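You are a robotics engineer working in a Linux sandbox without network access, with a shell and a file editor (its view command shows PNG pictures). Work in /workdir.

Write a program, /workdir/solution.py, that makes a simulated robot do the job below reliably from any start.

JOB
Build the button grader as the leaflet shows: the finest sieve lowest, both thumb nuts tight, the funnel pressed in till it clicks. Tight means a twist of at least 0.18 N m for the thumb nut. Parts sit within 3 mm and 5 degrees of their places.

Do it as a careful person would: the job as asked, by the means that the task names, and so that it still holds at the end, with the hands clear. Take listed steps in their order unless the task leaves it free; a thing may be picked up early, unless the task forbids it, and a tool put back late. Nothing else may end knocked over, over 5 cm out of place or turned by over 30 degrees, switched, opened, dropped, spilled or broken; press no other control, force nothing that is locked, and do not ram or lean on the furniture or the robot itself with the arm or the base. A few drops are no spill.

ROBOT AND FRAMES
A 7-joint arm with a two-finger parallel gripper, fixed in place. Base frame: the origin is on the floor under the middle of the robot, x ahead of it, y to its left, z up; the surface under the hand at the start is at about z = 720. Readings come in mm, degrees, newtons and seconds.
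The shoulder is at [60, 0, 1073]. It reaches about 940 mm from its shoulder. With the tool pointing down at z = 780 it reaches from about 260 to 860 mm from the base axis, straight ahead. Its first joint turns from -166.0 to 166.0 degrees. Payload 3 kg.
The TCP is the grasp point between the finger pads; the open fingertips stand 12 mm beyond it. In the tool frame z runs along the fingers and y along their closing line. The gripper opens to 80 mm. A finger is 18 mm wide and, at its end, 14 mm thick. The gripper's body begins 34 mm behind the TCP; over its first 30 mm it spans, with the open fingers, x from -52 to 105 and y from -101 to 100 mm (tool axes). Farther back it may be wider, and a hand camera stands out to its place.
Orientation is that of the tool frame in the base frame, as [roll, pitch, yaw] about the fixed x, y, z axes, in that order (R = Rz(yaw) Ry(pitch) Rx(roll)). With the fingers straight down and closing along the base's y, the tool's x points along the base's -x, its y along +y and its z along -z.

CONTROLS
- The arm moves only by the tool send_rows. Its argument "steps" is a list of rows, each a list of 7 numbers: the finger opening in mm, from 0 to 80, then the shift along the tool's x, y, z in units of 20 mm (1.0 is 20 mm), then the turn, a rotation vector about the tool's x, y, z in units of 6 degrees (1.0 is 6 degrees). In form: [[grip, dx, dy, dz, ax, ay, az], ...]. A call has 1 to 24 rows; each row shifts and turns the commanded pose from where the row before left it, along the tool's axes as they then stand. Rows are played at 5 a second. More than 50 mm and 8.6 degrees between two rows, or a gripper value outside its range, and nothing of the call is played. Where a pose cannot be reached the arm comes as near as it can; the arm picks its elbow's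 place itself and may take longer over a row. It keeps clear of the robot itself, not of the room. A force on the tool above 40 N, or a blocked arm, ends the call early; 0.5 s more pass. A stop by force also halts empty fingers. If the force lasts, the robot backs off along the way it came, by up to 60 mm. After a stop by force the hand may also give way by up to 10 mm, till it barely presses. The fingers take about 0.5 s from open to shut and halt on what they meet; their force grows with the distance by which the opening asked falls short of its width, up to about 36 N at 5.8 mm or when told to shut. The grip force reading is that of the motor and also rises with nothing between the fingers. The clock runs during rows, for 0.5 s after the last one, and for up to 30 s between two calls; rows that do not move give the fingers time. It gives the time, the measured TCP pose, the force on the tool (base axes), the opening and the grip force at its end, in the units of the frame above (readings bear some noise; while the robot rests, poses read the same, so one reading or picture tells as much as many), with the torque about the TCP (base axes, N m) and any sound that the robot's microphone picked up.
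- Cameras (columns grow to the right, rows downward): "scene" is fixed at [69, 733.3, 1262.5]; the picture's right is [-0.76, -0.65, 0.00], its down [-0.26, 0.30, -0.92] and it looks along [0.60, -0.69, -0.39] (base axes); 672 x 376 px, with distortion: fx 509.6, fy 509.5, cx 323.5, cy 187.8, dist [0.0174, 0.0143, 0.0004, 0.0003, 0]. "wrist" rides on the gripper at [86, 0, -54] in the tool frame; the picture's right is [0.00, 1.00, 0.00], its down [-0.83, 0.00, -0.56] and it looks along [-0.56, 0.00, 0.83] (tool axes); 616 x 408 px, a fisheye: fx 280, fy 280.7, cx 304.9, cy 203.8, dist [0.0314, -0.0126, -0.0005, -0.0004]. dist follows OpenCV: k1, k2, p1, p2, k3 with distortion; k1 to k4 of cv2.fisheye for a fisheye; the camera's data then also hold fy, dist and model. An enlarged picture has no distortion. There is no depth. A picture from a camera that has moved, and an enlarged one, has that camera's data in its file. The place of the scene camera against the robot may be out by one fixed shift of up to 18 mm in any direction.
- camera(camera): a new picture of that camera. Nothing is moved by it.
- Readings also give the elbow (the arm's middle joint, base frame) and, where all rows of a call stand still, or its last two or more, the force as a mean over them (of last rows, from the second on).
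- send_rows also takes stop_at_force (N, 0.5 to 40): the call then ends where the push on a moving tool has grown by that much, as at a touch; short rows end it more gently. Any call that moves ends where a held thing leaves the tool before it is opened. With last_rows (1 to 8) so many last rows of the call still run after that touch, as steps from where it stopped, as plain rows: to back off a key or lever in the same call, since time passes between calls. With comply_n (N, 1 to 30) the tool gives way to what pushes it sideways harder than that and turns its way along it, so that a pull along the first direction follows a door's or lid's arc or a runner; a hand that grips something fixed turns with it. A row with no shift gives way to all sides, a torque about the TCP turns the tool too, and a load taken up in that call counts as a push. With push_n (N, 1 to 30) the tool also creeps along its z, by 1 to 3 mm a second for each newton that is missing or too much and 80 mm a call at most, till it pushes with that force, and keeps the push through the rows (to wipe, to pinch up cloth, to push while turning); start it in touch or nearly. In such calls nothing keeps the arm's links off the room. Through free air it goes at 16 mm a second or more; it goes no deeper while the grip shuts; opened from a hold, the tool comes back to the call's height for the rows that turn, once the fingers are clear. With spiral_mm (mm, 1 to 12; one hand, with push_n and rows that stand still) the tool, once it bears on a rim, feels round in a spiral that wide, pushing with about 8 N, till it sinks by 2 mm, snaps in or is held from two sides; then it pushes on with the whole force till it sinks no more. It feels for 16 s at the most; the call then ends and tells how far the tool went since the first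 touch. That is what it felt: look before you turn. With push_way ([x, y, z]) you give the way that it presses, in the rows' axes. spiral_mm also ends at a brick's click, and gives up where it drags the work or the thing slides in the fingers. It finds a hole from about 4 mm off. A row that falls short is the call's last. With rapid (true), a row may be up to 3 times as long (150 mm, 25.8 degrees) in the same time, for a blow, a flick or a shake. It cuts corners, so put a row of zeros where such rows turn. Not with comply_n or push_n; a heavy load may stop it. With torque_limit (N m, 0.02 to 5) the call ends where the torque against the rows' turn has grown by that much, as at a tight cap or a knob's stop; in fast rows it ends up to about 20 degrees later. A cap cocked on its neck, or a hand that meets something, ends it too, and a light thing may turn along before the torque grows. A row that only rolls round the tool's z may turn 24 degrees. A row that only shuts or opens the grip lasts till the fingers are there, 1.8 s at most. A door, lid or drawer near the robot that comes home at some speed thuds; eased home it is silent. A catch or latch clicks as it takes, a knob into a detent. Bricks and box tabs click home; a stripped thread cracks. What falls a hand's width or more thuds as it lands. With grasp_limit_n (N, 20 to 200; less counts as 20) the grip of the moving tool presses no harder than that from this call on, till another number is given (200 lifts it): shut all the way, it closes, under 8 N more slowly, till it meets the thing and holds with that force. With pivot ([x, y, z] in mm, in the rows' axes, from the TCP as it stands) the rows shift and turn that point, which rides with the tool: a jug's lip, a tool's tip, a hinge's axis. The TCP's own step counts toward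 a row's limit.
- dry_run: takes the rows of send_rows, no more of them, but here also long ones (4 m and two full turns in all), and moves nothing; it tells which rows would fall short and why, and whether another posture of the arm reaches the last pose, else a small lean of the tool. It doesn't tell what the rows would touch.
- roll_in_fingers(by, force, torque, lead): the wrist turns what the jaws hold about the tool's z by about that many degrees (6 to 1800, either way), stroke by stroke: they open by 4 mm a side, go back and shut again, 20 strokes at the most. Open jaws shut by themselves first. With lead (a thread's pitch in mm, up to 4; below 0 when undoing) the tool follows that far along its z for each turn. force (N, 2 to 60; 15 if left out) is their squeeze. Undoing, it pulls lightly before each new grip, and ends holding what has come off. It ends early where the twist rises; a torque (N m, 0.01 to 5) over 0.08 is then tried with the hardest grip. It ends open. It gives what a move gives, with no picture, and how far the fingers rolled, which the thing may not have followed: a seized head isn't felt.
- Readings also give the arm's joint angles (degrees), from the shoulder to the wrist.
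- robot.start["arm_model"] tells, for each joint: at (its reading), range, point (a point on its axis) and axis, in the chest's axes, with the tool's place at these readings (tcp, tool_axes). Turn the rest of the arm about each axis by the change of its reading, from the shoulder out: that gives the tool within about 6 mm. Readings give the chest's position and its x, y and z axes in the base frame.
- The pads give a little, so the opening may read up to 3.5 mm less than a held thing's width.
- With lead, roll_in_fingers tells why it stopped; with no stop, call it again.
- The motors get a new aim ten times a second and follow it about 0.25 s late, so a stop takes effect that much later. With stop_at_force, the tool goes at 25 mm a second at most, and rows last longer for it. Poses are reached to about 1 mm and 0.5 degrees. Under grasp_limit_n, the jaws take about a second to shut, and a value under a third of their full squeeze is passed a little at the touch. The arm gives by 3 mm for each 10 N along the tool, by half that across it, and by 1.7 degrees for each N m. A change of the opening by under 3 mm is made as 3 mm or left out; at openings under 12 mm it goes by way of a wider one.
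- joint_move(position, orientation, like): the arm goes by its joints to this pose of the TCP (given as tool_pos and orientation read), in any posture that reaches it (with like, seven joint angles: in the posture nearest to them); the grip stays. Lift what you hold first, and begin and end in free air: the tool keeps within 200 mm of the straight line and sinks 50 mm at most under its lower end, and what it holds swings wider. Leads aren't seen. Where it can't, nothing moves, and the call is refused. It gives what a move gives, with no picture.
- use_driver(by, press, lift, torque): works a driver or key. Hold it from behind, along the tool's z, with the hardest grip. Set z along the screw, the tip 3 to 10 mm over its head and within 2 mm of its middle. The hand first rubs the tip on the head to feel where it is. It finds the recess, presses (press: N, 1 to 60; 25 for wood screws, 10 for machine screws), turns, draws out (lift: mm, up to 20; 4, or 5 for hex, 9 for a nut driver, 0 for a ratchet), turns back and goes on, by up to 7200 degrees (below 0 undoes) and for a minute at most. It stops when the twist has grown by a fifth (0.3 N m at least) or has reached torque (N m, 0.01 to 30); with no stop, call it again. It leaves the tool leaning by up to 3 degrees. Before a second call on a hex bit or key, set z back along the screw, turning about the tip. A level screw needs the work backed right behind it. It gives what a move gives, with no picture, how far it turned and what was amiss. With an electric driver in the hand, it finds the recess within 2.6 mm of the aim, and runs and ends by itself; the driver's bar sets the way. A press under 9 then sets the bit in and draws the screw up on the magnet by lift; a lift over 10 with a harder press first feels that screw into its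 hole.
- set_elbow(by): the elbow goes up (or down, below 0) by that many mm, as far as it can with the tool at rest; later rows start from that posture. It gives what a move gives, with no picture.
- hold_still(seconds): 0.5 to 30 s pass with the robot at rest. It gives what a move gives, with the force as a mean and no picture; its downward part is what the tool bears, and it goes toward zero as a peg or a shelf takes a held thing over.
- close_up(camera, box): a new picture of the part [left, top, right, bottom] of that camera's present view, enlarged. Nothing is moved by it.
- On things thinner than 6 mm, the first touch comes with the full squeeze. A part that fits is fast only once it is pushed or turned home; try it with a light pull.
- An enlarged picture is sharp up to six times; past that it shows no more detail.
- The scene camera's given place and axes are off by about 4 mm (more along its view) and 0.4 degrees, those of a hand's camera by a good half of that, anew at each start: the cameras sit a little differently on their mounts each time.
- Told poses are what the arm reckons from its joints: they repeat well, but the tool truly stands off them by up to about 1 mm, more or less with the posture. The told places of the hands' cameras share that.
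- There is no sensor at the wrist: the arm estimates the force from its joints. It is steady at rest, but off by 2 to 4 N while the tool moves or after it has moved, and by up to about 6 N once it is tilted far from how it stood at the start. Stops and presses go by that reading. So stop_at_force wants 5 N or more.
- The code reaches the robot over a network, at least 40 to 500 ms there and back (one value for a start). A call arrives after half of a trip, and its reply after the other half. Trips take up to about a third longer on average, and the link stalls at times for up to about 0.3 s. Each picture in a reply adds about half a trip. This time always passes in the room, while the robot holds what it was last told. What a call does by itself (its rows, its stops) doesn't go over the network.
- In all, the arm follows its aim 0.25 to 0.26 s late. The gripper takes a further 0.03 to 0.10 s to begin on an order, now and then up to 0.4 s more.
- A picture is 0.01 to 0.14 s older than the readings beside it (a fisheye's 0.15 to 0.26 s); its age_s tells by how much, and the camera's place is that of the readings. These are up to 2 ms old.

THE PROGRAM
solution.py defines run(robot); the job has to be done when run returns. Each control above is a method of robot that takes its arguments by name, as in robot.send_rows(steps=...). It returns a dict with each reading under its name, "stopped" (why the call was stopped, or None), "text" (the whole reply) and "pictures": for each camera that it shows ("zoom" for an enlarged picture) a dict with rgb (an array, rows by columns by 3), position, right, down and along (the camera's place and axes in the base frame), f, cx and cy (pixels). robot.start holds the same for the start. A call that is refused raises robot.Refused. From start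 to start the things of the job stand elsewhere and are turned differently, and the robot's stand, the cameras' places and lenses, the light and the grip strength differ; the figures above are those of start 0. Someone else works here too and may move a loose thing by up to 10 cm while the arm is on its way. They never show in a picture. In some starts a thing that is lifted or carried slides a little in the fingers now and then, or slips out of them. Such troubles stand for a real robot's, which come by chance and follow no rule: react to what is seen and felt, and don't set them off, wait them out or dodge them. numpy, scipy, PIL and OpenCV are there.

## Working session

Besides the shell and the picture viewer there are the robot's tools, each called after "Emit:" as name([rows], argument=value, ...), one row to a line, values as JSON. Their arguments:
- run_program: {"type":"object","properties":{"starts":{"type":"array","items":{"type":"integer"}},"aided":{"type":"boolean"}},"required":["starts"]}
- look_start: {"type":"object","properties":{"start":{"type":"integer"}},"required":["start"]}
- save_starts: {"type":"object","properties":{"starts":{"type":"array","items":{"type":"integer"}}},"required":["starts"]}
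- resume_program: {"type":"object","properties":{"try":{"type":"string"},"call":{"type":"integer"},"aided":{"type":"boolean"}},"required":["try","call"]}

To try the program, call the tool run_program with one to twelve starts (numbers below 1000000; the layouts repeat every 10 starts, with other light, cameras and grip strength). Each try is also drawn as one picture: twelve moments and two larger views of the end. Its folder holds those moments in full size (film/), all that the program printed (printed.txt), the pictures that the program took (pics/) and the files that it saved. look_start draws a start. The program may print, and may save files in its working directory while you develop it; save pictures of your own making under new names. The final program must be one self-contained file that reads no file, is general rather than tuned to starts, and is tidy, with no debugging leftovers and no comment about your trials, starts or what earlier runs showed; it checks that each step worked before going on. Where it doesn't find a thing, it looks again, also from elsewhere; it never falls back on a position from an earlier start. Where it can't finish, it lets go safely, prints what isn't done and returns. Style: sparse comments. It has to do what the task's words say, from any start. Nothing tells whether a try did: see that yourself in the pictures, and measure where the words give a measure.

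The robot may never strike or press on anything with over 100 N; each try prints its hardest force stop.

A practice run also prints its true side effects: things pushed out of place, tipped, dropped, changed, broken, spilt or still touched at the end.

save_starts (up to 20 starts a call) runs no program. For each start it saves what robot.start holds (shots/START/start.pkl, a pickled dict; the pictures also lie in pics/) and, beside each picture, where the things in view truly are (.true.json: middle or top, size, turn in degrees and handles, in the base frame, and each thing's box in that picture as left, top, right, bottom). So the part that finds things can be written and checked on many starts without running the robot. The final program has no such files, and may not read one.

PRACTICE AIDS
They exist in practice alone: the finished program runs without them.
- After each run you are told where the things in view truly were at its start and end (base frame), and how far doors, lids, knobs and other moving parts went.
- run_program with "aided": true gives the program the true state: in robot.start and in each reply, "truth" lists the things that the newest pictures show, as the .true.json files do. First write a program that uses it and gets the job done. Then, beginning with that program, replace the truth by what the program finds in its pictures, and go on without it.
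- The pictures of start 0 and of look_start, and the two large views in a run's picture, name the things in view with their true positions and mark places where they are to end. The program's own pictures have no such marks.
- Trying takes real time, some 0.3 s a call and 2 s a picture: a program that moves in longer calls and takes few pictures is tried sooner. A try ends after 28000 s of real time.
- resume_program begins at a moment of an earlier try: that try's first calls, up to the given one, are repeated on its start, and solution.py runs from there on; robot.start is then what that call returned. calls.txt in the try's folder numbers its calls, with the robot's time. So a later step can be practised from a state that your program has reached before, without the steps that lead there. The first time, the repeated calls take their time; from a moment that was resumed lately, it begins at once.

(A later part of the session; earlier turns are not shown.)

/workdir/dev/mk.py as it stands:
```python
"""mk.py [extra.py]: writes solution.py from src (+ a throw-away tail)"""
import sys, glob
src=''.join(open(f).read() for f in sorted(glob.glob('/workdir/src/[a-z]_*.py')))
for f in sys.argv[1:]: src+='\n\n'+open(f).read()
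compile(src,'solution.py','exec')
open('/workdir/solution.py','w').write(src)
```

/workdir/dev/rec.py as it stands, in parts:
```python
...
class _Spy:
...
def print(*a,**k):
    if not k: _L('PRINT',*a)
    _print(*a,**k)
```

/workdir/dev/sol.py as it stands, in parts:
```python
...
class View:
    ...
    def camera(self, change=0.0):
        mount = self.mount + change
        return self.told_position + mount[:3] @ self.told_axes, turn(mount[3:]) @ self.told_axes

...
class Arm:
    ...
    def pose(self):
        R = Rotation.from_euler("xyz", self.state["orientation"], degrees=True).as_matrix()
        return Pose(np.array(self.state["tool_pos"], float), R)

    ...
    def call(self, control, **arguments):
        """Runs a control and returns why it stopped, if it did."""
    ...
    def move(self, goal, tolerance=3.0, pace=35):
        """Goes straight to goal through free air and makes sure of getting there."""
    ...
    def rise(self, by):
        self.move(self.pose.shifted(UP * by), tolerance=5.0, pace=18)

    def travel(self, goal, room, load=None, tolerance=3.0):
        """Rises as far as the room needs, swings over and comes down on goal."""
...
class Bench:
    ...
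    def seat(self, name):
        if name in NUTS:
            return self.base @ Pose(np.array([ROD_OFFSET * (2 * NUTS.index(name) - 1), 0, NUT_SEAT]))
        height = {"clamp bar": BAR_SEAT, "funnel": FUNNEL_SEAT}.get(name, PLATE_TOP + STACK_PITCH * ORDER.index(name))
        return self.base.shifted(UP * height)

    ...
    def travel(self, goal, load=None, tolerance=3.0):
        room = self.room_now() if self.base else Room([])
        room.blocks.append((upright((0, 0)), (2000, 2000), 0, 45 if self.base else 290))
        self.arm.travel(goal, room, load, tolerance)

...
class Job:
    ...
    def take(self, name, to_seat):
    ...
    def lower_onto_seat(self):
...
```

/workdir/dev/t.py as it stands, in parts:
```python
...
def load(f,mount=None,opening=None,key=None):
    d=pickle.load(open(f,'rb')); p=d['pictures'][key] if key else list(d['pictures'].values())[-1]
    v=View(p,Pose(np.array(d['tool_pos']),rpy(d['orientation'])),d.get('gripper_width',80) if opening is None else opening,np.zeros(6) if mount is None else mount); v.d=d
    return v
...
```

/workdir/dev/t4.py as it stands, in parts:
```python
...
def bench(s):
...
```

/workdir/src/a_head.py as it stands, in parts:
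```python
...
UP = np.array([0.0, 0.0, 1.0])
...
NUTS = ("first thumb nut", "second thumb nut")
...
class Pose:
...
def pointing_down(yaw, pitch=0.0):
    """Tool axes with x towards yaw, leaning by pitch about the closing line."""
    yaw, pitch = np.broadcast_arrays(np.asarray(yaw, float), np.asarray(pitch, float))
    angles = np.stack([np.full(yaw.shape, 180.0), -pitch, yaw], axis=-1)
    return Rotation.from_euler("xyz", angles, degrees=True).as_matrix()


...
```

```bash
cd /workdir && for s in 10 11 12 13 15 16 17 18 19 28; do echo "== $s"; awk "/take clamp bar \{'to_seat': True/{p=1} /take first/{p=0} p" runs/022_start$s/log.txt | awk '/lower_onto/{p=1} p' | grep -E "fit|truth|->|spiral" | cut -c1-150; done
```

```text
== 10
  fit bar v78 score 0.78 at [695.4 109.1 931.5] tilt 1.3 change [-0.3 -0.5 -0.1] [1.1 0.4 0.3] 0.5s
      truth clamp bar [695.0, 109.0, 937.0] tilt 1 yaw 91.0 err [ 0.5  0.2 -0.5]
 -> feel -1.3
  fit bar v80 score 0.74 at [694.7 108.7 875.6] tilt 1.6 change [-0.3  0.3 -1.4] [-1.6  0.4 -0.3] 0.5s
      truth clamp bar [694.0, 109.0, 882.0] tilt 1 yaw 90.0 err [ 0.6 -0.3 -1.4]
== 11
  fit bar v82 score 0.75 at [ 645.  -239.7  931.9] tilt 0.4 change [ 0.2 -0.6 -0.2] [ 0.3 -0.1 -0.2] 0.5s
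      truth clamp bar [644.0, -241.0, 937.0] tilt 0 yaw 90.0 err [ 1.   1.3 -0.1]
 -> feel -1.6
  fit bar v84 score 0.74 at [ 644.7 -239.9  875. ] tilt 0.5 change [-0.3  0.4 -2. ] [-0.5  0.2 -0.1] 0.5s
      truth clamp bar [644.0, -241.0, 881.0] tilt 0 yaw 90.0 err [ 0.6  1.1 -1. ]
== 12
  fit bar v66 score 0.77 at [645.5 161.1 931.1] tilt 1.5 change [ 0.3 -0.5 -0.5] [ 1.6  0.2 -0. ] 0.6s
      truth clamp bar [645.0, 160.0, 936.0] tilt 0 yaw 90.0 err [0.6 1.1 0.1]
 -> feel -0.6
  fit bar v68 score 0.71 at [645.2 159.8 876.3] tilt 0.5 change [-0.1 -0.4 -0.7] [-0.2  0.4 -0.2] 0.4s
      truth clamp bar [645.0, 159.0, 882.0] tilt 0 yaw 90.0 err [ 0.2  0.8 -0.7]
== 13
  fit bar v62 score 0.77 at [696.3 109.3 932. ] tilt 0.6 change [ 0.8 -0.3  0.2] [ 0.5 -0.2 -0.3] 0.5s
      truth clamp bar [696.0, 110.0, 937.0] tilt 0 yaw 90.0 err [ 0.4 -0.7  0. ]
 -> feel -1.0
  fit bar v64 score 0.70 at [695.4 108.8 875.8] tilt 0.6 change [-0.1  0.2 -1.2] [-0.5  0.2 -0. ] 0.6s
      truth clamp bar [695.0, 109.0, 881.0] tilt 0 yaw 90.0 err [ 0.4 -0.2 -0.2]
== 15
  fit bar v71 score 0.75 at [662.5 322.7 932.3] tilt 1.1 change [ 0.4 -0.3  0.6] [ 1.1 -0.1  0.3] 0.5s
      truth clamp bar [662.0, 323.0, 937.0] tilt 1 yaw -45.0 err [ 0.6 -0.2  0.3]
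 -> feel -0.0
  fit bar v73 score 0.66 at [663.  321.8 876.7] tilt 0.5 change [-0.2 -0.8 -0.3] [-0.4 -0.3 -0.2] 0.4s
      truth clamp bar [662.0, 322.0, 881.0] tilt 1 yaw -45.0 err [ 1.  -0.2  0.7]
== 16
  fit bar v66 score 0.78 at [553.  428.2 928.9] tilt 0.5 change [ 0.4  0.3 -2.3] [ 0.4 -0.2 -0.2] 0.3s
      truth clamp bar [555.0, 427.0, 934.0] tilt 0 yaw -45.0 err [-1.9  1.2 -0.1]
 -> feel -0.8
  fit bar v68 score 0.74 at [553.5 427.1 876.5] tilt 1.8 change [-0.3  0.5 -0.5] [-1.8  0.2  0.1] 0.6s
      truth clamp bar [555.0, 427.0, 882.0] tilt 2 yaw -45.0 err [-1.6  0.  -0.5]
== 17
  fit bar v58 score 0.76 at [626.3 356.4 927.9] tilt 2.1 change [-0.9 -0.4 -3.8] [-1.9  0.3  0.7] 0.5s
      truth clamp bar [626.0, 357.0, 933.0] tilt 4 yaw -44.0 err [ 0.2 -0.7 -0.1]
 -> feel -1.3
  fit bar v60 score 0.65 at [625.8 356.8 875.2] tilt 0.1 change [ 0.  -0.2 -1.8] [-0.   0.1 -0. ] 0.4s
      truth clamp bar [626.0, 357.0, 881.0] tilt 0 yaw -45.0 err [-0.2 -0.2 -0.8]
== 18
  fit bar v62 score 0.74 at [291.3 644.2 933.9] tilt 0.3 change [0.3 0.3 1. ] [ 0.2  0.  -0.2] 0.5s
      truth clamp bar [292.0, 644.0, 938.0] tilt 0 yaw -1.0 err [-0.7  0.2  0.9]
 -> feel -0.3
  fit bar v64 score 0.71 at [290.9 644.3 876.2] tilt 0.9 change [-0.6  0.1 -0.8] [-0.3  0.8 -0.3] 0.4s
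      truth clamp bar [291.0, 645.0, 881.0] tilt 1 yaw 0.0 err [-0.1 -0.7  0.2]
== 19
  fit bar v70 score 0.77 at [694.9 211.5 932.4] tilt 0.5 change [ 1.8 -0.   0.1] [ 0.5 -0.2 -0.3] 0.4s
      truth clamp bar [695.0, 211.0, 937.0] tilt 0 yaw 90.0 err [-0.   0.5  0.4]
 -> feel -0.5
  fit bar v72 score 0.67 at [694.8 210.  875.9] tilt 0.1 change [-0.5 -0.1 -1.1] [-0.1  0.1  0.1] 0.4s
      truth clamp bar [695.0, 209.0, 881.0] tilt 0 yaw 90.0 err [-0.2  1.  -0.1]
== 28
  fit bar v74 score 0.70 at [289.3 644.  926.3] tilt 0.6 change [ 0.4  0.1 -5.7] [ 0.6 -0.3  0. ] 0.8s
      truth clamp bar [290.0, 644.0, 931.0] tilt 0 yaw 0.0 err [-0.7  0.1  0.3]
 -> feel -1.3
  fit bar v76 score 0.59 at [289.4 644.5 876. ] tilt 0.4 change [-0.2  0.1 -1. ] [0.4 0.2 0.2] 0.5s
      truth clamp bar [290.0, 645.0, 881.0] tilt 0 yaw 0.0 err [-0.5 -0.5 -0. ]
```

```bash
cd /workdir && cat > dev/tr.py <<'E'
import sys,pickle,glob
run=sys.argv[1]; names=sys.argv[2].split(','); lo=float(sys.argv[3]) if len(sys.argv)>3 else 0
last=None
for f in sorted(glob.glob(f'/workdir/runs/{run}/t[0-9]*.pkl')):
    T=[t for t in pickle.load(open(f,'rb')) if any(n in t['name'] for n in names) and t['centre'][2]>lo]
    o=' | '.join(f"{t['name'].split()[-1] if 'sieve' not in t['name'].split()[-1] else t['name'].split()[0]} {[int(c) for c in t['centre']]} t{t['tilt']} y{t['yaw']:.0f} {[int(c) for c in t['foot_top_z']]}" for t in T)
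    if o!=last and o: print(f[-7:-4],o)
    last=o
E
for s in 10 12 16 18 11 13 17; do echo == $s; python dev/tr.py 022_start$s lid,bar,nut 860 | grep bar | head -7; done
```

```text
== 10
078 lid [695, 110, 881] t0 y84 [864, 898] | bar [695, 109, 937] t1 y91 [932, 943]
080 lid [695, 110, 880] t0 y84 [863, 897] | bar [694, 109, 882] t1 y90 [876, 887]
088 lid [695, 110, 880] t0 y84 [863, 897] | bar [694, 109, 882] t1 y90 [876, 887] | nut [696, 42, 933] t1 y-74 [926, 940]
090 lid [695, 110, 880] t0 y84 [863, 897] | bar [694, 109, 882] t0 y90 [877, 887] | nut [695, 42, 894] t0 y-106 [887, 901]
098 lid [695, 110, 880] t0 y84 [863, 897] | bar [694, 109, 882] t0 y90 [877, 887] | nut [695, 42, 894] t0 y-106 [887, 901] | nut [696, 177, 933] t0 y81 [926, 940]
100 lid [695, 110, 880] t0 y84 [863, 897] | bar [694, 109, 882] t0 y90 [877, 887] | nut [695, 42, 894] t0 y-106 [887, 901] | nut [695, 178, 894] t0 y54 [887, 901]
106 lid [695, 108, 881] t0 y85 [864, 898] | bar [694, 109, 882] t0 y90 [877, 887] | nut [695, 42, 894] t0 y-106 [887, 901] | nut [695, 178, 894] t0 y54 [887, 901]
== 12
066 lid [644, 160, 881] t0 y-118 [864, 898] | bar [645, 160, 936] t0 y90 [931, 942]
068 lid [645, 160, 881] t0 y-118 [864, 898] | bar [645, 159, 882] t0 y90 [877, 887]
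072 lid [645, 160, 881] t0 y-118 [864, 898] | bar [645, 159, 882] t0 y90 [877, 887] | nut [645, 91, 933] t0 y-159 [926, 940]
074 lid [645, 160, 881] t0 y-118 [864, 898] | bar [645, 159, 882] t0 y90 [877, 887] | nut [645, 92, 894] t0 y173 [887, 901]
085 lid [645, 160, 881] t0 y-118 [864, 898] | bar [645, 159, 882] t0 y90 [877, 887] | nut [645, 228, 932] t0 y69 [925, 939] | nut [645, 92, 894] t0 y173 [887, 901]
087 lid [645, 160, 881] t0 y-118 [864, 898] | bar [645, 159, 882] t0 y90 [877, 887] | nut [645, 228, 894] t0 y37 [887, 901] | nut [645, 92, 894] t0 y173 [887, 901]
== 16
066 lid [555, 427, 881] t0 y35 [864, 898] | bar [555, 427, 934] t0 y-45 [929, 940]
068 lid [555, 427, 881] t0 y35 [864, 898] | bar [555, 427, 882] t2 y-45 [876, 888]
072 lid [555, 427, 881] t0 y35 [864, 898] | bar [555, 427, 882] t2 y-45 [876, 888] | nut [602, 379, 935] t1 y51 [927, 942]
074 lid [555, 427, 881] t0 y35 [864, 898] | bar [555, 427, 882] t0 y-45 [877, 887] | nut [603, 380, 894] t0 y19 [887, 901]
078 lid [555, 427, 881] t0 y35 [864, 898] | bar [555, 427, 882] t0 y-45 [877, 887] | nut [508, 476, 932] t0 y31 [925, 940] | nut [603, 380, 894] t0 y19 [887, 901]
080 lid [555, 427, 881] t0 y35 [864, 898] | bar [555, 427, 882] t0 y-45 [877, 887] | nut [507, 476, 894] t0 y-1 [887, 901] | nut [603, 380, 894] t0 y19 [887, 901]
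086 lid [556, 427, 881] t0 y35 [864, 898] | bar [555, 427, 882] t0 y-45 [877, 887] | nut [507, 476, 894] t0 y-1 [887, 901] | nut [603, 380, 894] t0 y19 [887, 901]
== 18
062 lid [291, 645, 881] t0 y-121 [864, 898] | bar [292, 644, 938] t0 y-1 [933, 944]
064 lid [291, 645, 881] t0 y-121 [864, 898] | bar [291, 645, 881] t1 y0 [875, 887]
068 lid [291, 645, 881] t0 y-121 [864, 898] | bar [291, 645, 881] t1 y0 [875, 887] | nut [359, 644, 934] t0 y-4 [927, 941]
070 lid [291, 645, 881] t0 y-121 [864, 898] | bar [291, 645, 882] t0 y0 [877, 887] | nut [358, 645, 894] t0 y-33 [887, 901]
074 lid [291, 645, 881] t0 y-121 [864, 898] | bar [291, 645, 882] t0 y0 [877, 887] | nut [358, 645, 894] t0 y-33 [887, 901] | nut [222, 645, 933] t1 y160 [926, 940]
076 lid [291, 645, 881] t0 y-121 [864, 898] | bar [291, 645, 881] t1 y0 [875, 887] | nut [358, 645, 894] t0 y-33 [887, 901] | nut [222, 645, 892] t0 y-23 [885, 899]
082 lid [292, 645, 881] t0 y-121 [864, 898] | bar [291, 645, 881] t1 y0 [875, 887] | nut [358, 645, 894] t0 y-33 [887, 901] | nut [222, 645, 892] t0 y-23 [885, 899]
== 11
082 lid [646, -242, 881] t0 y-130 [864, 898] | bar [644, -241, 937] t0 y90 [932, 943]
084 lid [645, -241, 881] t0 y-130 [864, 898] | bar [644, -241, 881] t0 y90 [876, 886]
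088 lid [645, -241, 881] t0 y-130 [864, 898] | bar [644, -241, 881] t0 y90 [876, 886] | nut [646, -308, 933] t0 y1 [926, 940]
090 lid [645, -240, 882] t1 y-129 [863, 900] | bar [645, -241, 887] t9 y90 [870, 905] | nut [645, -308, 890] t0 y-135 [883, 897]
094 lid [645, -240, 882] t1 y-129 [863, 900] | bar [645, -241, 887] t9 y90 [870, 905] | nut [645, -308, 890] t0 y-135 [883, 897] | nut [645, -172, 934] t0 y-33 [927, 941]
096 lid [645, -240, 882] t1 y-129 [863, 900] | bar [645, -241, 887] t9 y90 [870, 905] | nut [645, -308, 890] t0 y-135 [883, 897] | nut [645, -172, 933] t0 y-33 [926, 940]
098 lid [645, -240, 882] t2 y-130 [863, 901] | bar [645, -241, 887] t9 y90 [870, 905] | nut [645, -308, 890] t0 y-135 [883, 897] | nut [646, -174, 932] t0 y-33 [925, 940]
== 13
062 lid [694, 109, 881] t0 y68 [864, 898] | bar [696, 110, 937] t0 y90 [931, 942]
064 lid [695, 109, 881] t0 y68 [864, 898] | bar [695, 109, 881] t0 y90 [876, 886]
068 lid [695, 109, 881] t0 y68 [864, 898] | bar [695, 109, 881] t0 y90 [876, 886] | nut [695, 43, 934] t0 y12 [927, 941]
070 lid [695, 110, 881] t1 y68 [864, 899] | bar [695, 109, 887] t8 y90 [870, 904] | nut [695, 42, 891] t0 y-37 [884, 898]
074 lid [695, 110, 881] t1 y68 [864, 899] | bar [695, 109, 887] t8 y90 [870, 904] | nut [695, 42, 891] t0 y-37 [884, 898] | nut [695, 177, 932] t0 y83 [925, 939]
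076 lid [695, 110, 881] t1 y68 [864, 899] | bar [695, 109, 887] t8 y90 [870, 904] | nut [695, 42, 891] t0 y-36 [884, 898] | nut [695, 178, 933] t3 y83 [925, 941]
078 lid [695, 110, 881] t1 y68 [864, 899] | bar [695, 109, 887] t8 y90 [870, 904] | nut [695, 42, 891] t0 y-36 [884, 898] | nut [696, 177, 933] t2 y83 [925, 940]
== 17
058 lid [625, 357, 881] t0 y-67 [864, 898] | bar [626, 357, 933] t4 y-44 [926, 941]
060 lid [626, 357, 881] t0 y-67 [864, 898] | bar [626, 357, 881] t0 y-45 [876, 886]
064 lid [626, 357, 881] t0 y-67 [864, 898] | bar [626, 357, 881] t0 y-45 [876, 886] | nut [674, 309, 934] t0 y-15 [927, 941]
066 lid [626, 357, 883] t3 y-68 [863, 903] | bar [626, 357, 888] t9 y-45 [870, 905] | nut [674, 309, 890] t0 y-173 [883, 897]
074 lid [626, 357, 883] t3 y-68 [863, 903] | bar [626, 357, 888] t9 y-45 [870, 905] | nut [578, 405, 933] t0 y-86 [926, 940] | nut [674, 309, 890] t0 y-173 [883, 897]
076 lid [626, 357, 883] t3 y-68 [863, 902] | bar [626, 357, 887] t9 y-45 [870, 905] | nut [578, 405, 931] t2 y-87 [924, 939] | nut [674, 309, 890] t0 y-171 [883, 897]
078 lid [626, 357, 883] t3 y-68 [863, 902] | bar [626, 357, 887] t9 y-45 [870, 905] | nut [579, 406, 933] t2 y-87 [925, 940] | nut [674, 309, 890] t0 y-170 [883, 897]
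```

```bash
cd /workdir && cat > dev/res.py <<'E'
"""res.py RUN SNAP tail.py: solution = src + rec + restore(snap) + tail"""
import sys,subprocess,base64,zlib
run,snap,tail=sys.argv[1:4]
b=base64.b64encode(zlib.compress(open(f'/workdir/runs/{run}/snap_{snap}.pkl','rb').read())).decode()
open('/tmp/restore.py','w').write(f'''
import base64,zlib
def restore(robot):
    d=_pk.loads(zlib.decompress(base64.b64decode("{b}")))
    job=Job(_Spy(robot)); b=job.bench
    job.arm.mount+=d['mount']; job.arm.opening=d['opening']; b.base=Pose(*d['base'])
    b.loose={{n:Pose(*p) for n,p in d['loose'].items()}}; b.seated={{n:Pose(*p) for n,p in d['seated'].items()}}
    b.hull=Delaunay(d['hull']); b.cloud=None if d['cloud'] is None else cKDTree(d['cloud'])
    return job
def TR(job,names=('lid','bar','nut'),lo=860):
    T=[t for t in job.arm.robot.camera(camera='wrist')['truth'] if any(n in t['name'] for n in names) and t['centre'][2]>lo]
    return ' | '.join(f"{{t['name'].split()[-1]}} {{[int(c) for c in t['centre']]}} t{{t['tilt']}} y{{t['yaw']:.0f}} {{[int(c) for c in t['foot_top_z']]}}" for t in T)
''')
subprocess.run(['python','/workdir/dev/mk.py','/workdir/dev/rec.py','/tmp/restore.py',tail],check=True)
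E
cat > dev/x_nut.py <<'E'
def run(robot):
    job=restore(robot); arm,bench=job.arm,job.bench; arm.opening=0
    del bench.loose[NUTS[0]]
    def centre(name,h=17):
        rod=bench.seat(name); arm.opening=arm.width
        arm.move(Pose(rod.p+UP*h, pointing_down(arm.pose.yaw)), tolerance=0.9)
    def roll(by,tq):
        arm.call("roll_in_fingers", by=by, force=20, torque=tq, lead=1.0); arm.opening=arm.width
        print(by,tq,arm.state['fingers rolled'],(arm.state['stopped'] or '')[:30],TR(job))
    def goto(name):
        arm.opening=40; arm.rise(50); bench.travel(Pose(bench.seat(name).p+UP*60,pointing_down(170))); centre(name)
    roll(900,.26); centre(NUTS[0],19); roll(810,.26); arm.rise(60); bench.seated[NUTS[0]]=bench.seat(NUTS[0])
    job.take(NUTS[1],True); job.lower_onto_seat(); job.held=None
    roll(900,.26); centre(NUTS[1],19); roll(810,.26)
    for k in range(3):
        for n in (NUTS[1],NUTS[0]):
            goto(n); print(n)
            for j in range(3):
                roll(60,.15)
                if arm.state['stopped']: break
    for tq in (.2,.26,.35):
        for n in (NUTS[1],NUTS[0]):
            goto(n); print(n); roll(180,tq)
E
python dev/res.py 022_start13 first dev/x_nut.py; grep -n -B3 -m1 roll_in runs/022_start13/calls.txt
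```

```text
292-292 460.5 s send_rows
293-293 466.4 s send_rows
294-294 467.5 s send_rows
295:295 517.7 s roll_in_fingers
```

Emit:
resume_program(try="022_start13", call=294, aided=true)

```text
start 13: the program ran to its end; ended at 1130 s after 116 calls; force stops 0; side effects: none; picture: runs/023_start13/film.png
truly, at the start (base frame, mm): catch pan middle [750.0, 273.0, 734.0], turned -90.0 degrees; blue sieve middle [463.0, -9.0, 734.0], turned 47.0 degrees; green sieve middle [445.0, 291.0, 734.0], turned 96.0 degrees; yellow sieve middle [782.0, -174.0, 734.0], turned -91.0 degrees; orange sieve middle [553.0, 150.0, 734.0], turned -90.0 degrees; red sieve middle [741.0, -40.0, 734.0], turned 119.0 degrees; sieve lid middle [762.0, 383.0, 737.0], turned 88.0 degrees; clamp bar middle [824.0, 130.0, 725.0], turned -89.0 degrees; thumb nut middle [552.0, 239.0, 727.0], turned 32.0 degrees; thumb nut middle [569.0, 47.0, 727.0], turned 73.0 degrees; funnel middle [645.0, -191.0, 741.0], turned -85.0 degrees; button centre middle [660.0, 495.0, 725.0], turned -90.0 degrees
truly, at the end (base frame, mm): catch pan middle [696.0, 110.0, 746.0], turned -116.0 degrees; blue sieve middle [696.0, 110.0, 768.0], turned -14.0 degrees; green sieve middle [695.0, 110.0, 790.0], turned 1.0 degrees; yellow sieve middle [695.0, 109.0, 812.0], turned -145.0 degrees; orange sieve middle [694.0, 109.0, 834.0], turned 170.0 degrees; red sieve middle [694.0, 109.0, 856.0], turned -176.0 degrees; sieve lid middle [695.0, 109.0, 881.0], turned 68.0 degrees; clamp bar middle [695.0, 109.0, 881.0], turned 90.0 degrees; thumb nut middle [695.0, 42.0, 893.0], turned -1.0 degrees; thumb nut middle [695.0, 178.0, 893.0], turned 16.0 degrees; funnel middle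 [645.0, -191.0, 741.0], turned -85.0 degrees; leaflet middle [998.0, 105.0, 853.0], turned -90.0 degrees
4, 898] | bar [695, 109, 881] t0 y90 [876, 886] | nut [695, 42, 893] t0 y167 [886, 900] | nut [695, 178, 893] t0 y171 [886, 900]
60 0.15 60.0  lid [695, 109, 881] t0 y68 [864, 898] | bar [695, 109, 881] t0 y90 [876, 886] | nut [695, 42, 893] t0 y107 [886, 900] | nut [695, 178, 893] t0 y171 [886, 900]
second thumb nut
60 0.15 60.0  lid [695, 109, 881] t0 y68 [864, 898] | bar [695, 109, 881] t0 y90 [876, 886] | nut [695, 42, 893] t0 y107 [886, 900] | nut [695, 178, 893] t0 y111 [886, 900]
60 0.15 60.0  lid [695, 109, 881] t0 y68 [864, 898] | bar [695, 109, 881] t0 y90 [876, 886] | nut [695, 42, 893] t0 y107 [886, 900] | nut [695, 178, 893] t0 y50 [886, 900]
60 0.15 41.0 the twist at the wrist rose to lid [695, 109, 881] t0 y68 [864, 898] | bar [695, 110, 881] t0 y90 [876, 886] | nut [695, 42, 893] t0 y107 [886, 900] | nut [695, 178, 893] t0 y19 [886, 900]
first thumb nut
60 0.15 60.0  lid [695, 109, 881] t0 y68 [864, 898] | bar [695, 109, 881] t0 y90 [876, 886] | nut [695, 42, 893] t0 y48 [886, 900] | nut [695, 178, 893] t0 y19 [886, 900]
60 0.15 2.0 the twist at the wrist rose to lid [695, 109, 881] t0 y68 [864, 898] | bar [695, 109, 881] t0 y90 [876, 886] | nut [695, 42, 893] t0 y29 [886, 900] | nut [695, 178, 893] t0 y19 [886, 900]
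second thumb nut
180 0.2 132.0 the twist at the wrist rose to lid [695, 109, 881] t0 y68 [864, 898] | bar [695, 109, 881] t0 y90 [876, 886] | nut [695, 42, 893] t0 y29 [886, 900] | nut [695, 178, 893] t0 y19 [886, 900]
first thumb nut
180 0.2 2.0 the twist at the wrist rose to lid [695, 109, 881] t0 y68 [864, 898] | bar [695, 109, 881] t0 y90 [876, 886] | nut [695, 42, 893] t0 y6 [886, 900] | nut [695, 178, 893] t0 y19 [886, 900]
second thumb nut
180 0.26 180.0  lid [695, 109, 881] t0 y68 [864, 898] | bar [695, 109, 881] t0 y90 [876, 886] | nut [695, 42, 893] t0 y6 [886, 900] | nut [695, 178, 893] t0 y17 [886, 900]
first thumb nut
180 0.26 21.0 the twist at the wrist rose to lid [695, 109, 881] t0 y68 [864, 898] | bar [695, 109, 881] t0 y90 [876, 886] | nut [695, 42, 893] t0 y4 [886, 900] | nut [695, 178, 893] t0 y17 [886, 900]
second thumb nut
180 0.35 180.0  lid [695, 109, 881] t0 y68 [864, 898] | bar [695, 109, 881] t0 y90 [876, 886] | nut [695, 42, 893] t0 y4 [886, 900] | nut [695, 178, 893] t0 y16 [886, 900]
first thumb nut
180 0.35 69.0 the twist at the wrist rose to lid [695, 109, 881] t0 y68 [864, 898] | bar [695, 109, 881] t0 y90 [876, 886] | nut [695, 42, 893] t0 y-1 [886, 900] | nut [695, 178, 893] t0 y16 [886, 900]
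```

```bash
cd /workdir; sed -E 's/lid \[[^|]*\| //; s/the twist at the wrist rose to/TQ/' runs/023_start13/printed.txt | cut -c1-170; grep roll_in runs/023_start13/log.txt | tail -12 | sed -E "s/'force': 20, //; s/, 'lead': 1.0//" | cut -c1-250
```

```text
900 0.26 900.0  bar [695, 109, 881] t0 y90 [876, 886] | nut [695, 42, 896] t0 y-163 [889, 903]
810 0.26 810.0  bar [695, 109, 881] t0 y90 [876, 886] | nut [695, 42, 894] t0 y108 [887, 901]
900 0.26 900.0  bar [695, 109, 881] t0 y90 [876, 886] | nut [695, 42, 894] t0 y108 [887, 901] | nut [695, 178, 896] t0 y-96 [889, 903]
810 0.26 810.0  bar [695, 109, 881] t0 y90 [876, 886] | nut [695, 42, 894] t0 y108 [887, 901] | nut [695, 178, 894] t0 y175 [887, 901]
second thumb nut
60 0.15 60.0  bar [695, 109, 881] t0 y90 [876, 886] | nut [695, 42, 894] t0 y108 [887, 901] | nut [695, 178, 894] t0 y114 [887, 901]
60 0.15 60.0  bar [695, 109, 881] t0 y90 [876, 886] | nut [695, 42, 894] t0 y108 [887, 901] | nut [695, 178, 894] t0 y54 [887, 901]
60 0.15 60.0  bar [695, 109, 881] t0 y90 [876, 886] | nut [695, 42, 894] t0 y108 [887, 901] | nut [695, 178, 894] t0 y-6 [887, 901]
first thumb nut
60 0.15 60.0  bar [695, 109, 881] t0 y90 [876, 886] | nut [695, 42, 894] t0 y47 [887, 901] | nut [695, 178, 894] t0 y-6 [887, 901]
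60 0.15 60.0  bar [695, 109, 881] t0 y90 [876, 886] | nut [695, 42, 894] t0 y-13 [887, 901] | nut [695, 178, 894] t0 y-6 [887, 901]
60 0.15 60.0  bar [695, 109, 881] t0 y90 [876, 886] | nut [695, 42, 894] t0 y-73 [887, 901] | nut [695, 178, 894] t0 y-6 [887, 901]
second thumb nut
60 0.15 60.0  bar [695, 109, 881] t0 y90 [876, 886] | nut [695, 42, 894] t0 y-73 [887, 901] | nut [695, 178, 893] t0 y-68 [886, 900]
60 0.15 60.0  bar [695, 109, 881] t0 y90 [876, 886] | nut [695, 42, 894] t0 y-73 [887, 901] | nut [695, 178, 893] t0 y-129 [886, 900]
60 0.15 60.0  bar [695, 109, 881] t0 y90 [876, 886] | nut [695, 42, 894] t0 y-73 [887, 901] | nut [695, 178, 893] t0 y171 [886, 900]
first thumb nut
60 0.15 60.0  bar [695, 109, 881] t0 y90 [876, 886] | nut [695, 42, 893] t0 y-133 [886, 900] | nut [695, 178, 893] t0 y171 [886, 900]
60 0.15 60.0  bar [695, 109, 881] t0 y90 [876, 886] | nut [695, 42, 893] t0 y167 [886, 900] | nut [695, 178, 893] t0 y171 [886, 900]
60 0.15 60.0  bar [695, 109, 881] t0 y90 [876, 886] | nut [695, 42, 893] t0 y107 [886, 900] | nut [695, 178, 893] t0 y171 [886, 900]
second thumb nut
60 0.15 60.0  bar [695, 109, 881] t0 y90 [876, 886] | nut [695, 42, 893] t0 y107 [886, 900] | nut [695, 178, 893] t0 y111 [886, 900]
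60 0.15 60.0  bar [695, 109, 881] t0 y90 [876, 886] | nut [695, 42, 893] t0 y107 [886, 900] | nut [695, 178, 893] t0 y50 [886, 900]
60 0.15 41.0 TQ bar [695, 110, 881] t0 y90 [876, 886] | nut [695, 42, 893] t0 y107 [886, 900] | nut [695, 178, 893] t0 y19 [886, 900]
first thumb nut
60 0.15 60.0  bar [695, 109, 881] t0 y90 [876, 886] | nut [695, 42, 893] t0 y48 [886, 900] | nut [695, 178, 893] t0 y19 [886, 900]
60 0.15 2.0 TQ bar [695, 109, 881] t0 y90 [876, 886] | nut [695, 42, 893] t0 y29 [886, 900] | nut [695, 178, 893] t0 y19 [886, 900]
second thumb nut
180 0.2 132.0 TQ bar [695, 109, 881] t0 y90 [876, 886] | nut [695, 42, 893] t0 y29 [886, 900] | nut [695, 178, 893] t0 y19 [886, 900]
first thumb nut
180 0.2 2.0 TQ bar [695, 109, 881] t0 y90 [876, 886] | nut [695, 42, 893] t0 y6 [886, 900] | nut [695, 178, 893] t0 y19 [886, 900]
second thumb nut
180 0.26 180.0  bar [695, 109, 881] t0 y90 [876, 886] | nut [695, 42, 893] t0 y6 [886, 900] | nut [695, 178, 893] t0 y17 [886, 900]
first thumb nut
180 0.26 21.0 TQ bar [695, 109, 881] t0 y90 [876, 886] | nut [695, 42, 893] t0 y4 [886, 900] | nut [695, 178, 893] t0 y17 [886, 900]
second thumb nut
180 0.35 180.0  bar [695, 109, 881] t0 y90 [876, 886] | nut [695, 42, 893] t0 y4 [886, 900] | nut [695, 178, 893] t0 y16 [886, 900]
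first thumb nut
180 0.35 69.0 TQ bar [695, 109, 881] t0 y90 [876, 886] | nut [695, 42, 893] t0 y-1 [886, 900] | nut [695, 178, 893] t0 y16 [886, 900]
    883.0 roll_in_fingers 0 {'by': 60, 'torque': 0.15} [694.8, 41.1, 903.0] [-180.0, 0.1, 51.0] F [1.9, 0.7, -0.8] w 40.3 0.1 ['fingers rolled: 60.0', 'strokes: 1']
    897.6 roll_in_fingers 0 {'by': 60, 'torque': 0.15} [695.6, 177.3, 903.4] [179.7, -0.1, 109.8] F [3.3, 0.2, -0.6] w 39.5 0.0 ['fingers rolled: 60.0', 'strokes: 1']
    911.6 roll_in_fingers 0 {'by': 60, 'torque': 0.15} [695.2, 177.6, 903.5] [179.7, -0.1, 110.5] F [3.1, 0.5, -2.1] w 40.1 0.0 ['fingers rolled: 60.0', 'strokes: 2']
    933.3 roll_in_fingers 0 {'by': 60, 'torque': 0.15} [695.2, 177.9, 904.3] [179.9, -0.3, 126.7] F [2.0, -0.5, -2.1] w 41.4 0.1 ['fingers rolled: 41.0', 'strokes: 3', 'stopped: the twist at the wrist rose to the torque asked for']
    948.9 roll_in_fingers 0 {'by': 60, 'torque': 0.15} [695.4, 41.3, 903.8] [-179.9, 0.1, 109.8] F [2.1, 1.2, -1.5] w 40.9 0.0 ['fingers rolled: 60.0', 'strokes: 1']
    961.8 roll_in_fingers 0 {'by': 60, 'torque': 0.15} [695.3, 41.5, 903.7] [180.0, 0.2, 98.1] F [3.0, 2.1, -3.5] w 40.5 0.1 ['fingers rolled: 2.0', 'strokes: 2', 'stopped: the twist at the wrist rose to the torque asked for']
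    1003.4 roll_in_fingers 0 {'by': 180, 'torque': 0.2} [695.3, 177.2, 903.6] [179.7, 0.5, -163.5] F [1.8, 0.0, -0.8] w 40.3 0.0 ['fingers rolled: 132.0', 'strokes: 5', 'stopped: the twist at the wrist rose to the torque asked for']
    1022.0 roll_in_fingers 0 {'by': 180, 'torque': 0.2} [695.6, 41.1, 904.0] [-179.9, 0.1, 150.5] F [3.6, 0.6, 0.2] w 40.3 0.1 ['fingers rolled: 2.0', 'strokes: 2', 'stopped: the twist at the wrist rose to the torque asked for']
    1064.2 roll_in_fingers 0 {'by': 180, 'torque': 0.26} [694.4, 177.5, 903.8] [-179.9, 0.4, 153.3] F [1.9, -0.4, -0.7] w 39.9 0.1 ['fingers rolled: 180.0', 'strokes: 6']
    1082.8 roll_in_fingers 0 {'by': 180, 'torque': 0.26} [695.5, 41.4, 903.7] [-179.9, 0.0, 147.6] F [2.3, 1.5, -0.8] w 41.4 0.0 ['fingers rolled: 21.0', 'strokes: 2', 'stopped: the twist at the wrist rose to the torque asked for']
    1108.7 roll_in_fingers 0 {'by': 180, 'torque': 0.35} [697.4, 177.7, 905.2] [-179.9, 0.4, 170.0] F [1.4, -0.6, -0.4] w 41.2 0.1 ['fingers rolled: 180.0', 'strokes: 3']
    1130.0 roll_in_fingers 0 {'by': 180, 'torque': 0.35} [695.3, 40.9, 904.2] [180.0, 0.1, 101.4] F [1.9, -1.0, 0.9] w 40.7 0.0 ['fingers rolled: 69.0', 'strokes: 3', 'stopped: the twist at the wrist rose to the torque asked for']
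```

```bash
cd /workdir && for s in 10 11 12 13 14 15 16 17 18 19 24 28; do echo -n "$s: "; grep -E " w 5\.[0-9] " runs/022_start$s/log.txt | head -2 | tail -1 | sed -E 's/.* w /w /'; done; sed -n '/take blue/,$p' runs/022_start14/log.txt | head -14 | cut -c1-200; echo; sed -n '/take funnel/,$p' runs/022_start12/log.txt | cut -c1-170 | grep -v send_rows; echo; sed -n '/take sieve lid/,/take clamp/p' runs/022_start10/log.txt | cut -c1-250 | head -32
```

```text
10: w 5.1 29.1 
11: w 5.2 40.9 
12: w 5.7 28.2 
13: w 5.5 43.0 
14: w 5.5 39.1 
15: w 5.7 40.5 
16: w 5.5 42.4 
17: w 5.6 43.8 
18: w 5.8 43.3 
19: w 5.9 29.2 
24: w 5.5 42.2 
28: w 5.9 27.0 
take blue sieve {'to_seat': False}
  best_turn spare -1 place [459.9 742.2 720. ] grip [ -4.5 -43.4  24. ] tilt 42 roll -196
    146.6 send_rows 2 {} [393.9, 603.6, 814.5] [176.8, 0.2, -175.3] F [0.2, 0.2, 1.0] w 18.5 0.0 
    148.4 send_rows 6 {} [394.6, 603.3, 943.2] [176.8, 0.2, -175.3] F [1.3, -0.2, -0.1] w 18.5 0.1 
    153.7 send_rows 24 {} [455.7, 679.7, 944.4] [-158.4, 14.5, -25.1] F [0.6, 0.0, 0.3] w 18.5 0.0 
    157.7 send_rows 17 {} [503.1, 729.8, 944.2] [-162.2, -38.8, 68.3] F [0.8, -0.4, 0.1] w 18.5 0.0 
    159.6 send_rows 7 {} [504.6, 731.7, 833.6] [-162.1, -38.5, 68.7] F [1.4, -0.3, -0.1] w 18.5 0.0 ['stopped in row 7: the force on the tool passed its limit at 40 N (the readings are from after the 
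PRINT blue sieve: the arm stopped: stopped in row 7: the force on the tool passed its limit at 40 N (the readings are from after the stop); the commanded pose is now the measured one
recover 
    160.9 send_rows 4 {} [504.6, 731.0, 893.7] [-162.2, -38.7, 68.7] F [1.2, -0.8, -0.2] w 18.5 0.1 
search 
    161.7 send_rows 1 {} [504.8, 730.5, 912.7] [-162.1, -38.7, 68.7] F [0.8, -1.1, 0.5] w 18.5 0.0 
    167.1 send_rows 24 {} [539.6, 492.0, 1004.2] [-172.4, 12.7, -66.5] F [-0.2, -1.3, 0.0] w 18.5 0.1 
    170.2 send_rows 13 {} [527.1, 376.7, 1050.3] [-179.8, -0.2, -141.0] F [0.8, -0.3, 0.2] w 18.5 0.1 

take funnel {'to_seat': False}
  best_turn spare 17 place [665.5  48.  720. ] grip [ 4. -0. 41.] tilt 35 roll -76
    861.9 joint_move 0  [664.8, 44.6, 821.4] [179.8, 34.6, -100.4] F [-0.5, -2.0, -1.5] w 70.3 0.0 
  fit funnel v89 score 0.81 at [667.9  50.1 720. ] tilt 0.0 change [-2.6  2.1  0. ] [0. 0. 0.] 0.1s
      truth funnel [668.0, 51.0, 741.0] tilt 0 yaw 2.0 err [-0.1 -0.9  0.5]
feel 
 -> feel -0.7
set_aside 
  best_turn spare 18 place [636.5 -40.  720. ] grip [ 4. -0. 41.] tilt 35 roll 11
    882.6 joint_move 0  [632.3, -38.1, 801.9] [179.8, 34.9, 164.7] F [-0.4, 0.7, 0.4] w 56.5 28.0 
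    883.9 set_elbow 0 {'by': 100} [632.3, -38.5, 801.1] [179.9, 34.8, 164.8] F [-0.2, 0.4, 0.0] w 56.5 27.5 ['out of reach, approached as far as the arm can: row 1']
  fit funnel v91 score 0.12 at [639.2 -41.6 764.6] tilt 6.4 change [-3.6  1.2  4.6] [2.  6.3 0. ] 0.2s
      truth funnel [628.0, -38.0, 781.0] tilt 37 yaw -95.0 err [ 9.2 -2.3  5. ]
PRINT funnel: it can't be made out in the fingers
recover 
set_aside 
  best_turn spare 18 place [636.5 -88.  720. ] grip [ 4. -0. 41.] tilt 35 roll 21
    894.2 joint_move 0  [633.5, -85.8, 801.2] [179.9, 35.4, 149.9] F [-0.9, 0.9, 0.2] w 56.5 27.9 
    895.4 set_elbow 0 {'by': 100} [633.5, -85.9, 801.1] [179.9, 35.3, 150.0] F [-0.9, 1.3, 0.0] w 56.5 27.7 ['out of reach, approached as far as the arm can: row 1']
  fit funnel v93 score 0.13 at [640.  -90.6 764.9] tilt 6.9 change [-3.7  0.9  4.7] [1.4 6.5 0. ] 0.4s
      truth funnel [630.0, -84.0, 781.0] tilt 36 yaw -110.0 err [ 8.  -4.9  5.2]
PRINT it can't be made out in the fingers
PRINT Not done: funnel

take sieve lid {'to_seat': True}
  best_turn spare 18 place [699.4 389.7 720. ] grip [ 0.  0. 27.] tilt 0 roll 21
    332.8 send_rows 2 {} [722.4, 140.8, 923.3] [-176.9, 0.0, 140.3] F [0.7, -0.5, -0.8] w 50.2 0.1 
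    335.5 send_rows 10 {} [700.6, 389.8, 927.9] [179.9, -0.1, -170.2] F [0.0, -1.3, 0.9] w 50.2 0.1 
    337.3 send_rows 6 {} [698.3, 389.9, 807.4] [179.9, -0.1, -170.2] F [2.4, -1.0, 0.1] w 50.2 0.1 
    338.5 joint_move 0  [698.5, 390.1, 807.5] [179.9, -0.1, -170.2] F [0.0, -1.6, -0.4] w 50.2 0.0 
  fit lid v54 score 0.57 at [699.1 391.6 720. ] tilt 0.0 change [-0.1 -2.   0. ] [0. 0. 0.] 0.1s
      truth sieve lid [700.0, 393.0, 737.0] tilt 0 yaw 105.0 err [-0.9 -1.4  0. ]
    341.0 send_rows 1 {} [699.6, 391.5, 775.1] [179.9, -0.1, -170.2] F [0.4, -1.4, -0.2] w 50.2 0.0 
feel 
    342.7 send_rows 4 {'stop_at_force': 7} [699.1, 391.3, 746.3] [179.9, -0.1, -170.2] F [0.3, -0.8, 0.1] w 50.2 0.0 
 -> feel -0.7
    344.0 send_rows 2 {} [699.1, 391.2, 746.2] [179.9, -0.1, -170.0] F [1.0, -1.3, 0.2] w 36.8 29.0 
    345.4 send_rows 4 {} [698.3, 391.3, 806.0] [179.9, -0.1, -170.0] F [-0.5, -1.5, -1.4] w 36.8 28.9 
lower_onto_seat 
  best_turn spare 18 place [695. 109. 864.] grip [ 0.  0. 27.] tilt 0 roll 20
    347.5 send_rows 7 {} [697.4, 392.0, 966.4] [179.9, -0.1, -170.0] F [0.8, -0.9, -1.3] w 36.8 29.4 
    349.2 send_rows 10 {} [712.8, 251.0, 966.1] [-179.8, 0.2, -179.5] F [-0.1, -0.8, -0.2] w 0.0 20.7 ['heard: thud', 'stopped in row 5: the held thing left the tool; the commanded pose is now the measured one']
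PRINT sieve lid: it slipped out of the fingers
recover 
    350.6 send_rows 4 {} [712.5, 251.3, 1025.8] [-179.7, 0.2, -179.5] F [1.3, -0.5, -2.3] w 0.0 20.3 
search 
    353.8 send_rows 13 {} [641.6, -147.8, 1049.1] [179.9, 0.2, 165.7] F [1.6, -1.4, -0.5] w 0.0 20.3 
    357.4 send_rows 8 {} [650.8, 101.5, 1050.8] [-180.0, -0.1, -170.1] F [1.0, -1.9, 0.3] w 0.0 20.6 
    361.1 send_rows 9 {} [559.4, 333.5, 1049.7] [180.0, 0.2, -146.2] F [1.3, -2.1, 0.0] w 0.0 20.4 
    364.5 send_rows 7 {} [502.5, 158.8, 1071.2] [-179.8, -0.2, -160.1] F [0.6, 0.2, -0.9] w 0.0 20.7 
    367.6 send_rows 6 {} [529.1, -2.5, 1069.4] [-180.0, 0.3, 179.8] F [0.0, -0.2, 0.6] w 0.0 20.6 
    382.4 send_rows 9 {} [490.8, -252.6, 1069.0] [179.9, -0.2, 149.6] F [0.8, 0.5, 1.0] w 0.0 20.7 
    387.7 send_rows 17 {} [759.5, -26.9, 1010.1] [179.9, 0.1, -102.2] F [0.4, -1.6, 0.4] w 0.0 20.5 
    393.1 send_rows 17 {} [789.2, 125.8, 1009.9] [179.7, 0.1, 4.9] F [0.9, -2.3, -0.5] w 0.0 20.8 
    400.0 send_rows 24 {} [737.3, 221.1, 1009.9] [-180.0, -0.1, -164.7] F [0.5, -1.7, -1.6] w 0.0 20.6 
    402.8 send_rows 11 {} [710.1, 259.5, 1010.7] [179.7, 0.0, 121.8] F [0.0, -2.1, 0.3] w 0.0 20.5 
```

```bash
cd /workdir && sed -n '/take sieve lid/,/take clamp/p' runs/022_start10/log.txt | tail -n +33 | grep -vE "send_rows.*[0-9] $" | cut -c1-250; python dev/tr.py 022_start10 lid | tail -8; echo; grep -h -B2 "held thing left" runs/022_start{15,28}/log.txt | cut -c1-200; python dev/tr.py 022_start15 pan | head -5; python dev/tr.py 022_start28 lid | head -6;  python dev/tr.py 022_start15 nut | tail -12
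```

```text
take sieve lid {'to_seat': True}
  best_turn spare 18 place [719.4 289.7 720. ] grip [ 0.  0. 27.] tilt 0 roll 14
    433.2 joint_move 0  [720.0, 289.8, 807.5] [179.8, 0.1, -170.1] F [0.2, -0.7, -0.8] w 50.2 0.1 
  fit lid v66 score 0.58 at [719.1 291.  720. ] tilt 0.0 change [ 0.  -1.3  0. ] [0. 0. 0.] 0.1s
      truth sieve lid [719.0, 292.0, 737.0] tilt 0 yaw 104.0 err [ 0.1 -1.   0. ]
feel 
 -> feel 0.2
lower_onto_seat 
  best_turn spare 18 place [695. 109. 864.] grip [ 0.  0. 27.] tilt 0 roll 20
  fit lid v68 score 0.64 at [696.3 108.4 897.5] tilt 0.9 change [-1.3 -0.2 -0.7] [-0.5  0.3  0. ] 0.4s
      truth sieve lid [696.0, 109.0, 916.0] tilt 0 yaw 84.0 err [ 0.1 -0.7 -1.5]
feel 
    450.3 send_rows 4 {'stop_at_force': 7} [694.4, 110.6, 891.6] [-179.5, -0.2, 170.1] F [1.4, -0.7, 0.6] w 36.8 29.1 ["stopped in row 4: the force on the tool changed by as much as was asked; the commanded pose now lies on the row's line, as far alo
 -> feel -0.4
  fit lid v70 score 0.62 at [695.2 109.5 864.1] tilt 0.8 change [ 0.5 -0.2  0.1] [-0.8  0.2 -0. ] 0.4s
      truth sieve lid [695.0, 110.0, 881.0] tilt 0 yaw 84.0 err [-0.  -0.4  0.1]
take clamp bar {'to_seat': False}
000 lid [700, 393, 737] t0 y105 [720, 754]
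056 lid [719, 292, 737] t0 y104 [720, 754]
068 lid [696, 109, 916] t0 y84 [898, 933]
070 lid [695, 110, 881] t0 y84 [864, 898]
080 lid [695, 110, 880] t0 y84 [863, 897]
106 lid [695, 108, 881] t0 y85 [864, 898]

set_aside 
  best_turn spare 17 place [421.4 510.5 720. ] grip [10.3 -0.  15.6] tilt 14 roll -66
    105.9 send_rows 5 {} [732.0, 419.5, 882.1] [175.8, -14.1, 133.6] F [-1.2, -0.4, -0.2] w 0.0 31.4 ['stopped in row 4: the held thing left the tool; the commanded pose is now the measured one']
--
lower_onto_seat 
  best_turn spare 18 place [614.  369.4 892. ] grip [ 0.  0. 15.] tilt 0 roll 19
    1068.3 send_rows 7 {} [495.1, 391.9, 925.2] [-179.9, 0.0, -159.9] F [-1.0, -1.1, 0.0] w 0.0 31.0 ['heard: thud', 'stopped in row 6: the held thing left the tool; the commanded pose is now the meas
--
 -> feel -0.2
    1102.5 send_rows 2 {} [496.1, 391.9, 734.8] [180.0, -0.2, -160.3] F [0.0, 0.2, 2.5] w 25.1 41.0 
    1103.9 send_rows 4 {} [494.7, 391.8, 794.1] [180.0, -0.2, -160.3] F [-0.2, -1.3, -1.5] w 0.0 31.7 ['stopped in row 4: the held thing left the tool; the commanded pose is now the measured one']
--
 -> feel 0.3
    316.5 send_rows 2 {} [-9.3, 742.2, 748.0] [-179.7, 0.4, -104.7] F [-0.2, 0.5, 1.1] w 36.2 27.4 
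    317.9 send_rows 4 {} [-8.4, 741.9, 807.1] [-179.8, 0.2, -104.7] F [-0.4, -0.2, 0.2] w 0.0 19.4 ['stopped in row 4: the held thing left the tool; the commanded pose is now the measured one']
000 pan [560, 443, 734] t0 y30 [720, 748]
029 pan [661, 322, 779] t3 y14 [761, 796]
031 pan [662, 321, 746] t0 y15 [732, 760]
037 pan [662, 322, 746] t0 y15 [732, 760]
067 pan [662, 322, 746] t0 y14 [732, 760]
000 lid [-9, 741, 737] t0 y-96 [720, 754]
052 lid [-15, 743, 737] t0 y-87 [720, 754]
064 lid [289, 644, 916] t0 y-113 [899, 933]
066 lid [289, 644, 881] t0 y-112 [864, 898]
076 lid [290, 644, 881] t0 y-112 [864, 898]
082 lid [290, 645, 882] t2 y-112 [863, 901]
098 nut [709, 274, 891] t0 y158 [884, 898] | nut [612, 370, 933] t0 y50 [926, 941]
100 nut [709, 274, 891] t0 y158 [884, 898] | nut [614, 370, 932] t2 y50 [924, 939]
102 nut [709, 274, 891] t0 y158 [884, 898] | nut [614, 370, 931] t1 y50 [924, 939]
104 nut [709, 274, 891] t0 y158 [884, 898] | nut [518, 391, 765] t2 y56 [757, 773]
106 nut [709, 274, 891] t0 y158 [884, 898] | nut [518, 392, 727] t0 y56 [720, 734]
113 nut [709, 274, 891] t0 y158 [884, 898] | nut [612, 370, 933] t0 y51 [926, 940]
115 nut [709, 274, 891] t0 y158 [884, 898] | nut [614, 370, 932] t1 y51 [925, 939]
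117 nut [709, 274, 891] t0 y158 [884, 898] | nut [615, 370, 931] t1 y51 [924, 939]
119 nut [709, 274, 891] t0 y158 [884, 898] | nut [495, 392, 765] t1 y56 [758, 773]
121 nut [709, 274, 891] t0 y158 [884, 898] | nut [494, 391, 727] t0 y56 [720, 734]
128 nut [709, 274, 891] t0 y158 [884, 898] | nut [494, 392, 727] t0 y56 [720, 734]
135 nut [709, 274, 891] t0 y158 [884, 898] | nut [496, 386, 727] t0 y54 [720, 734]
```

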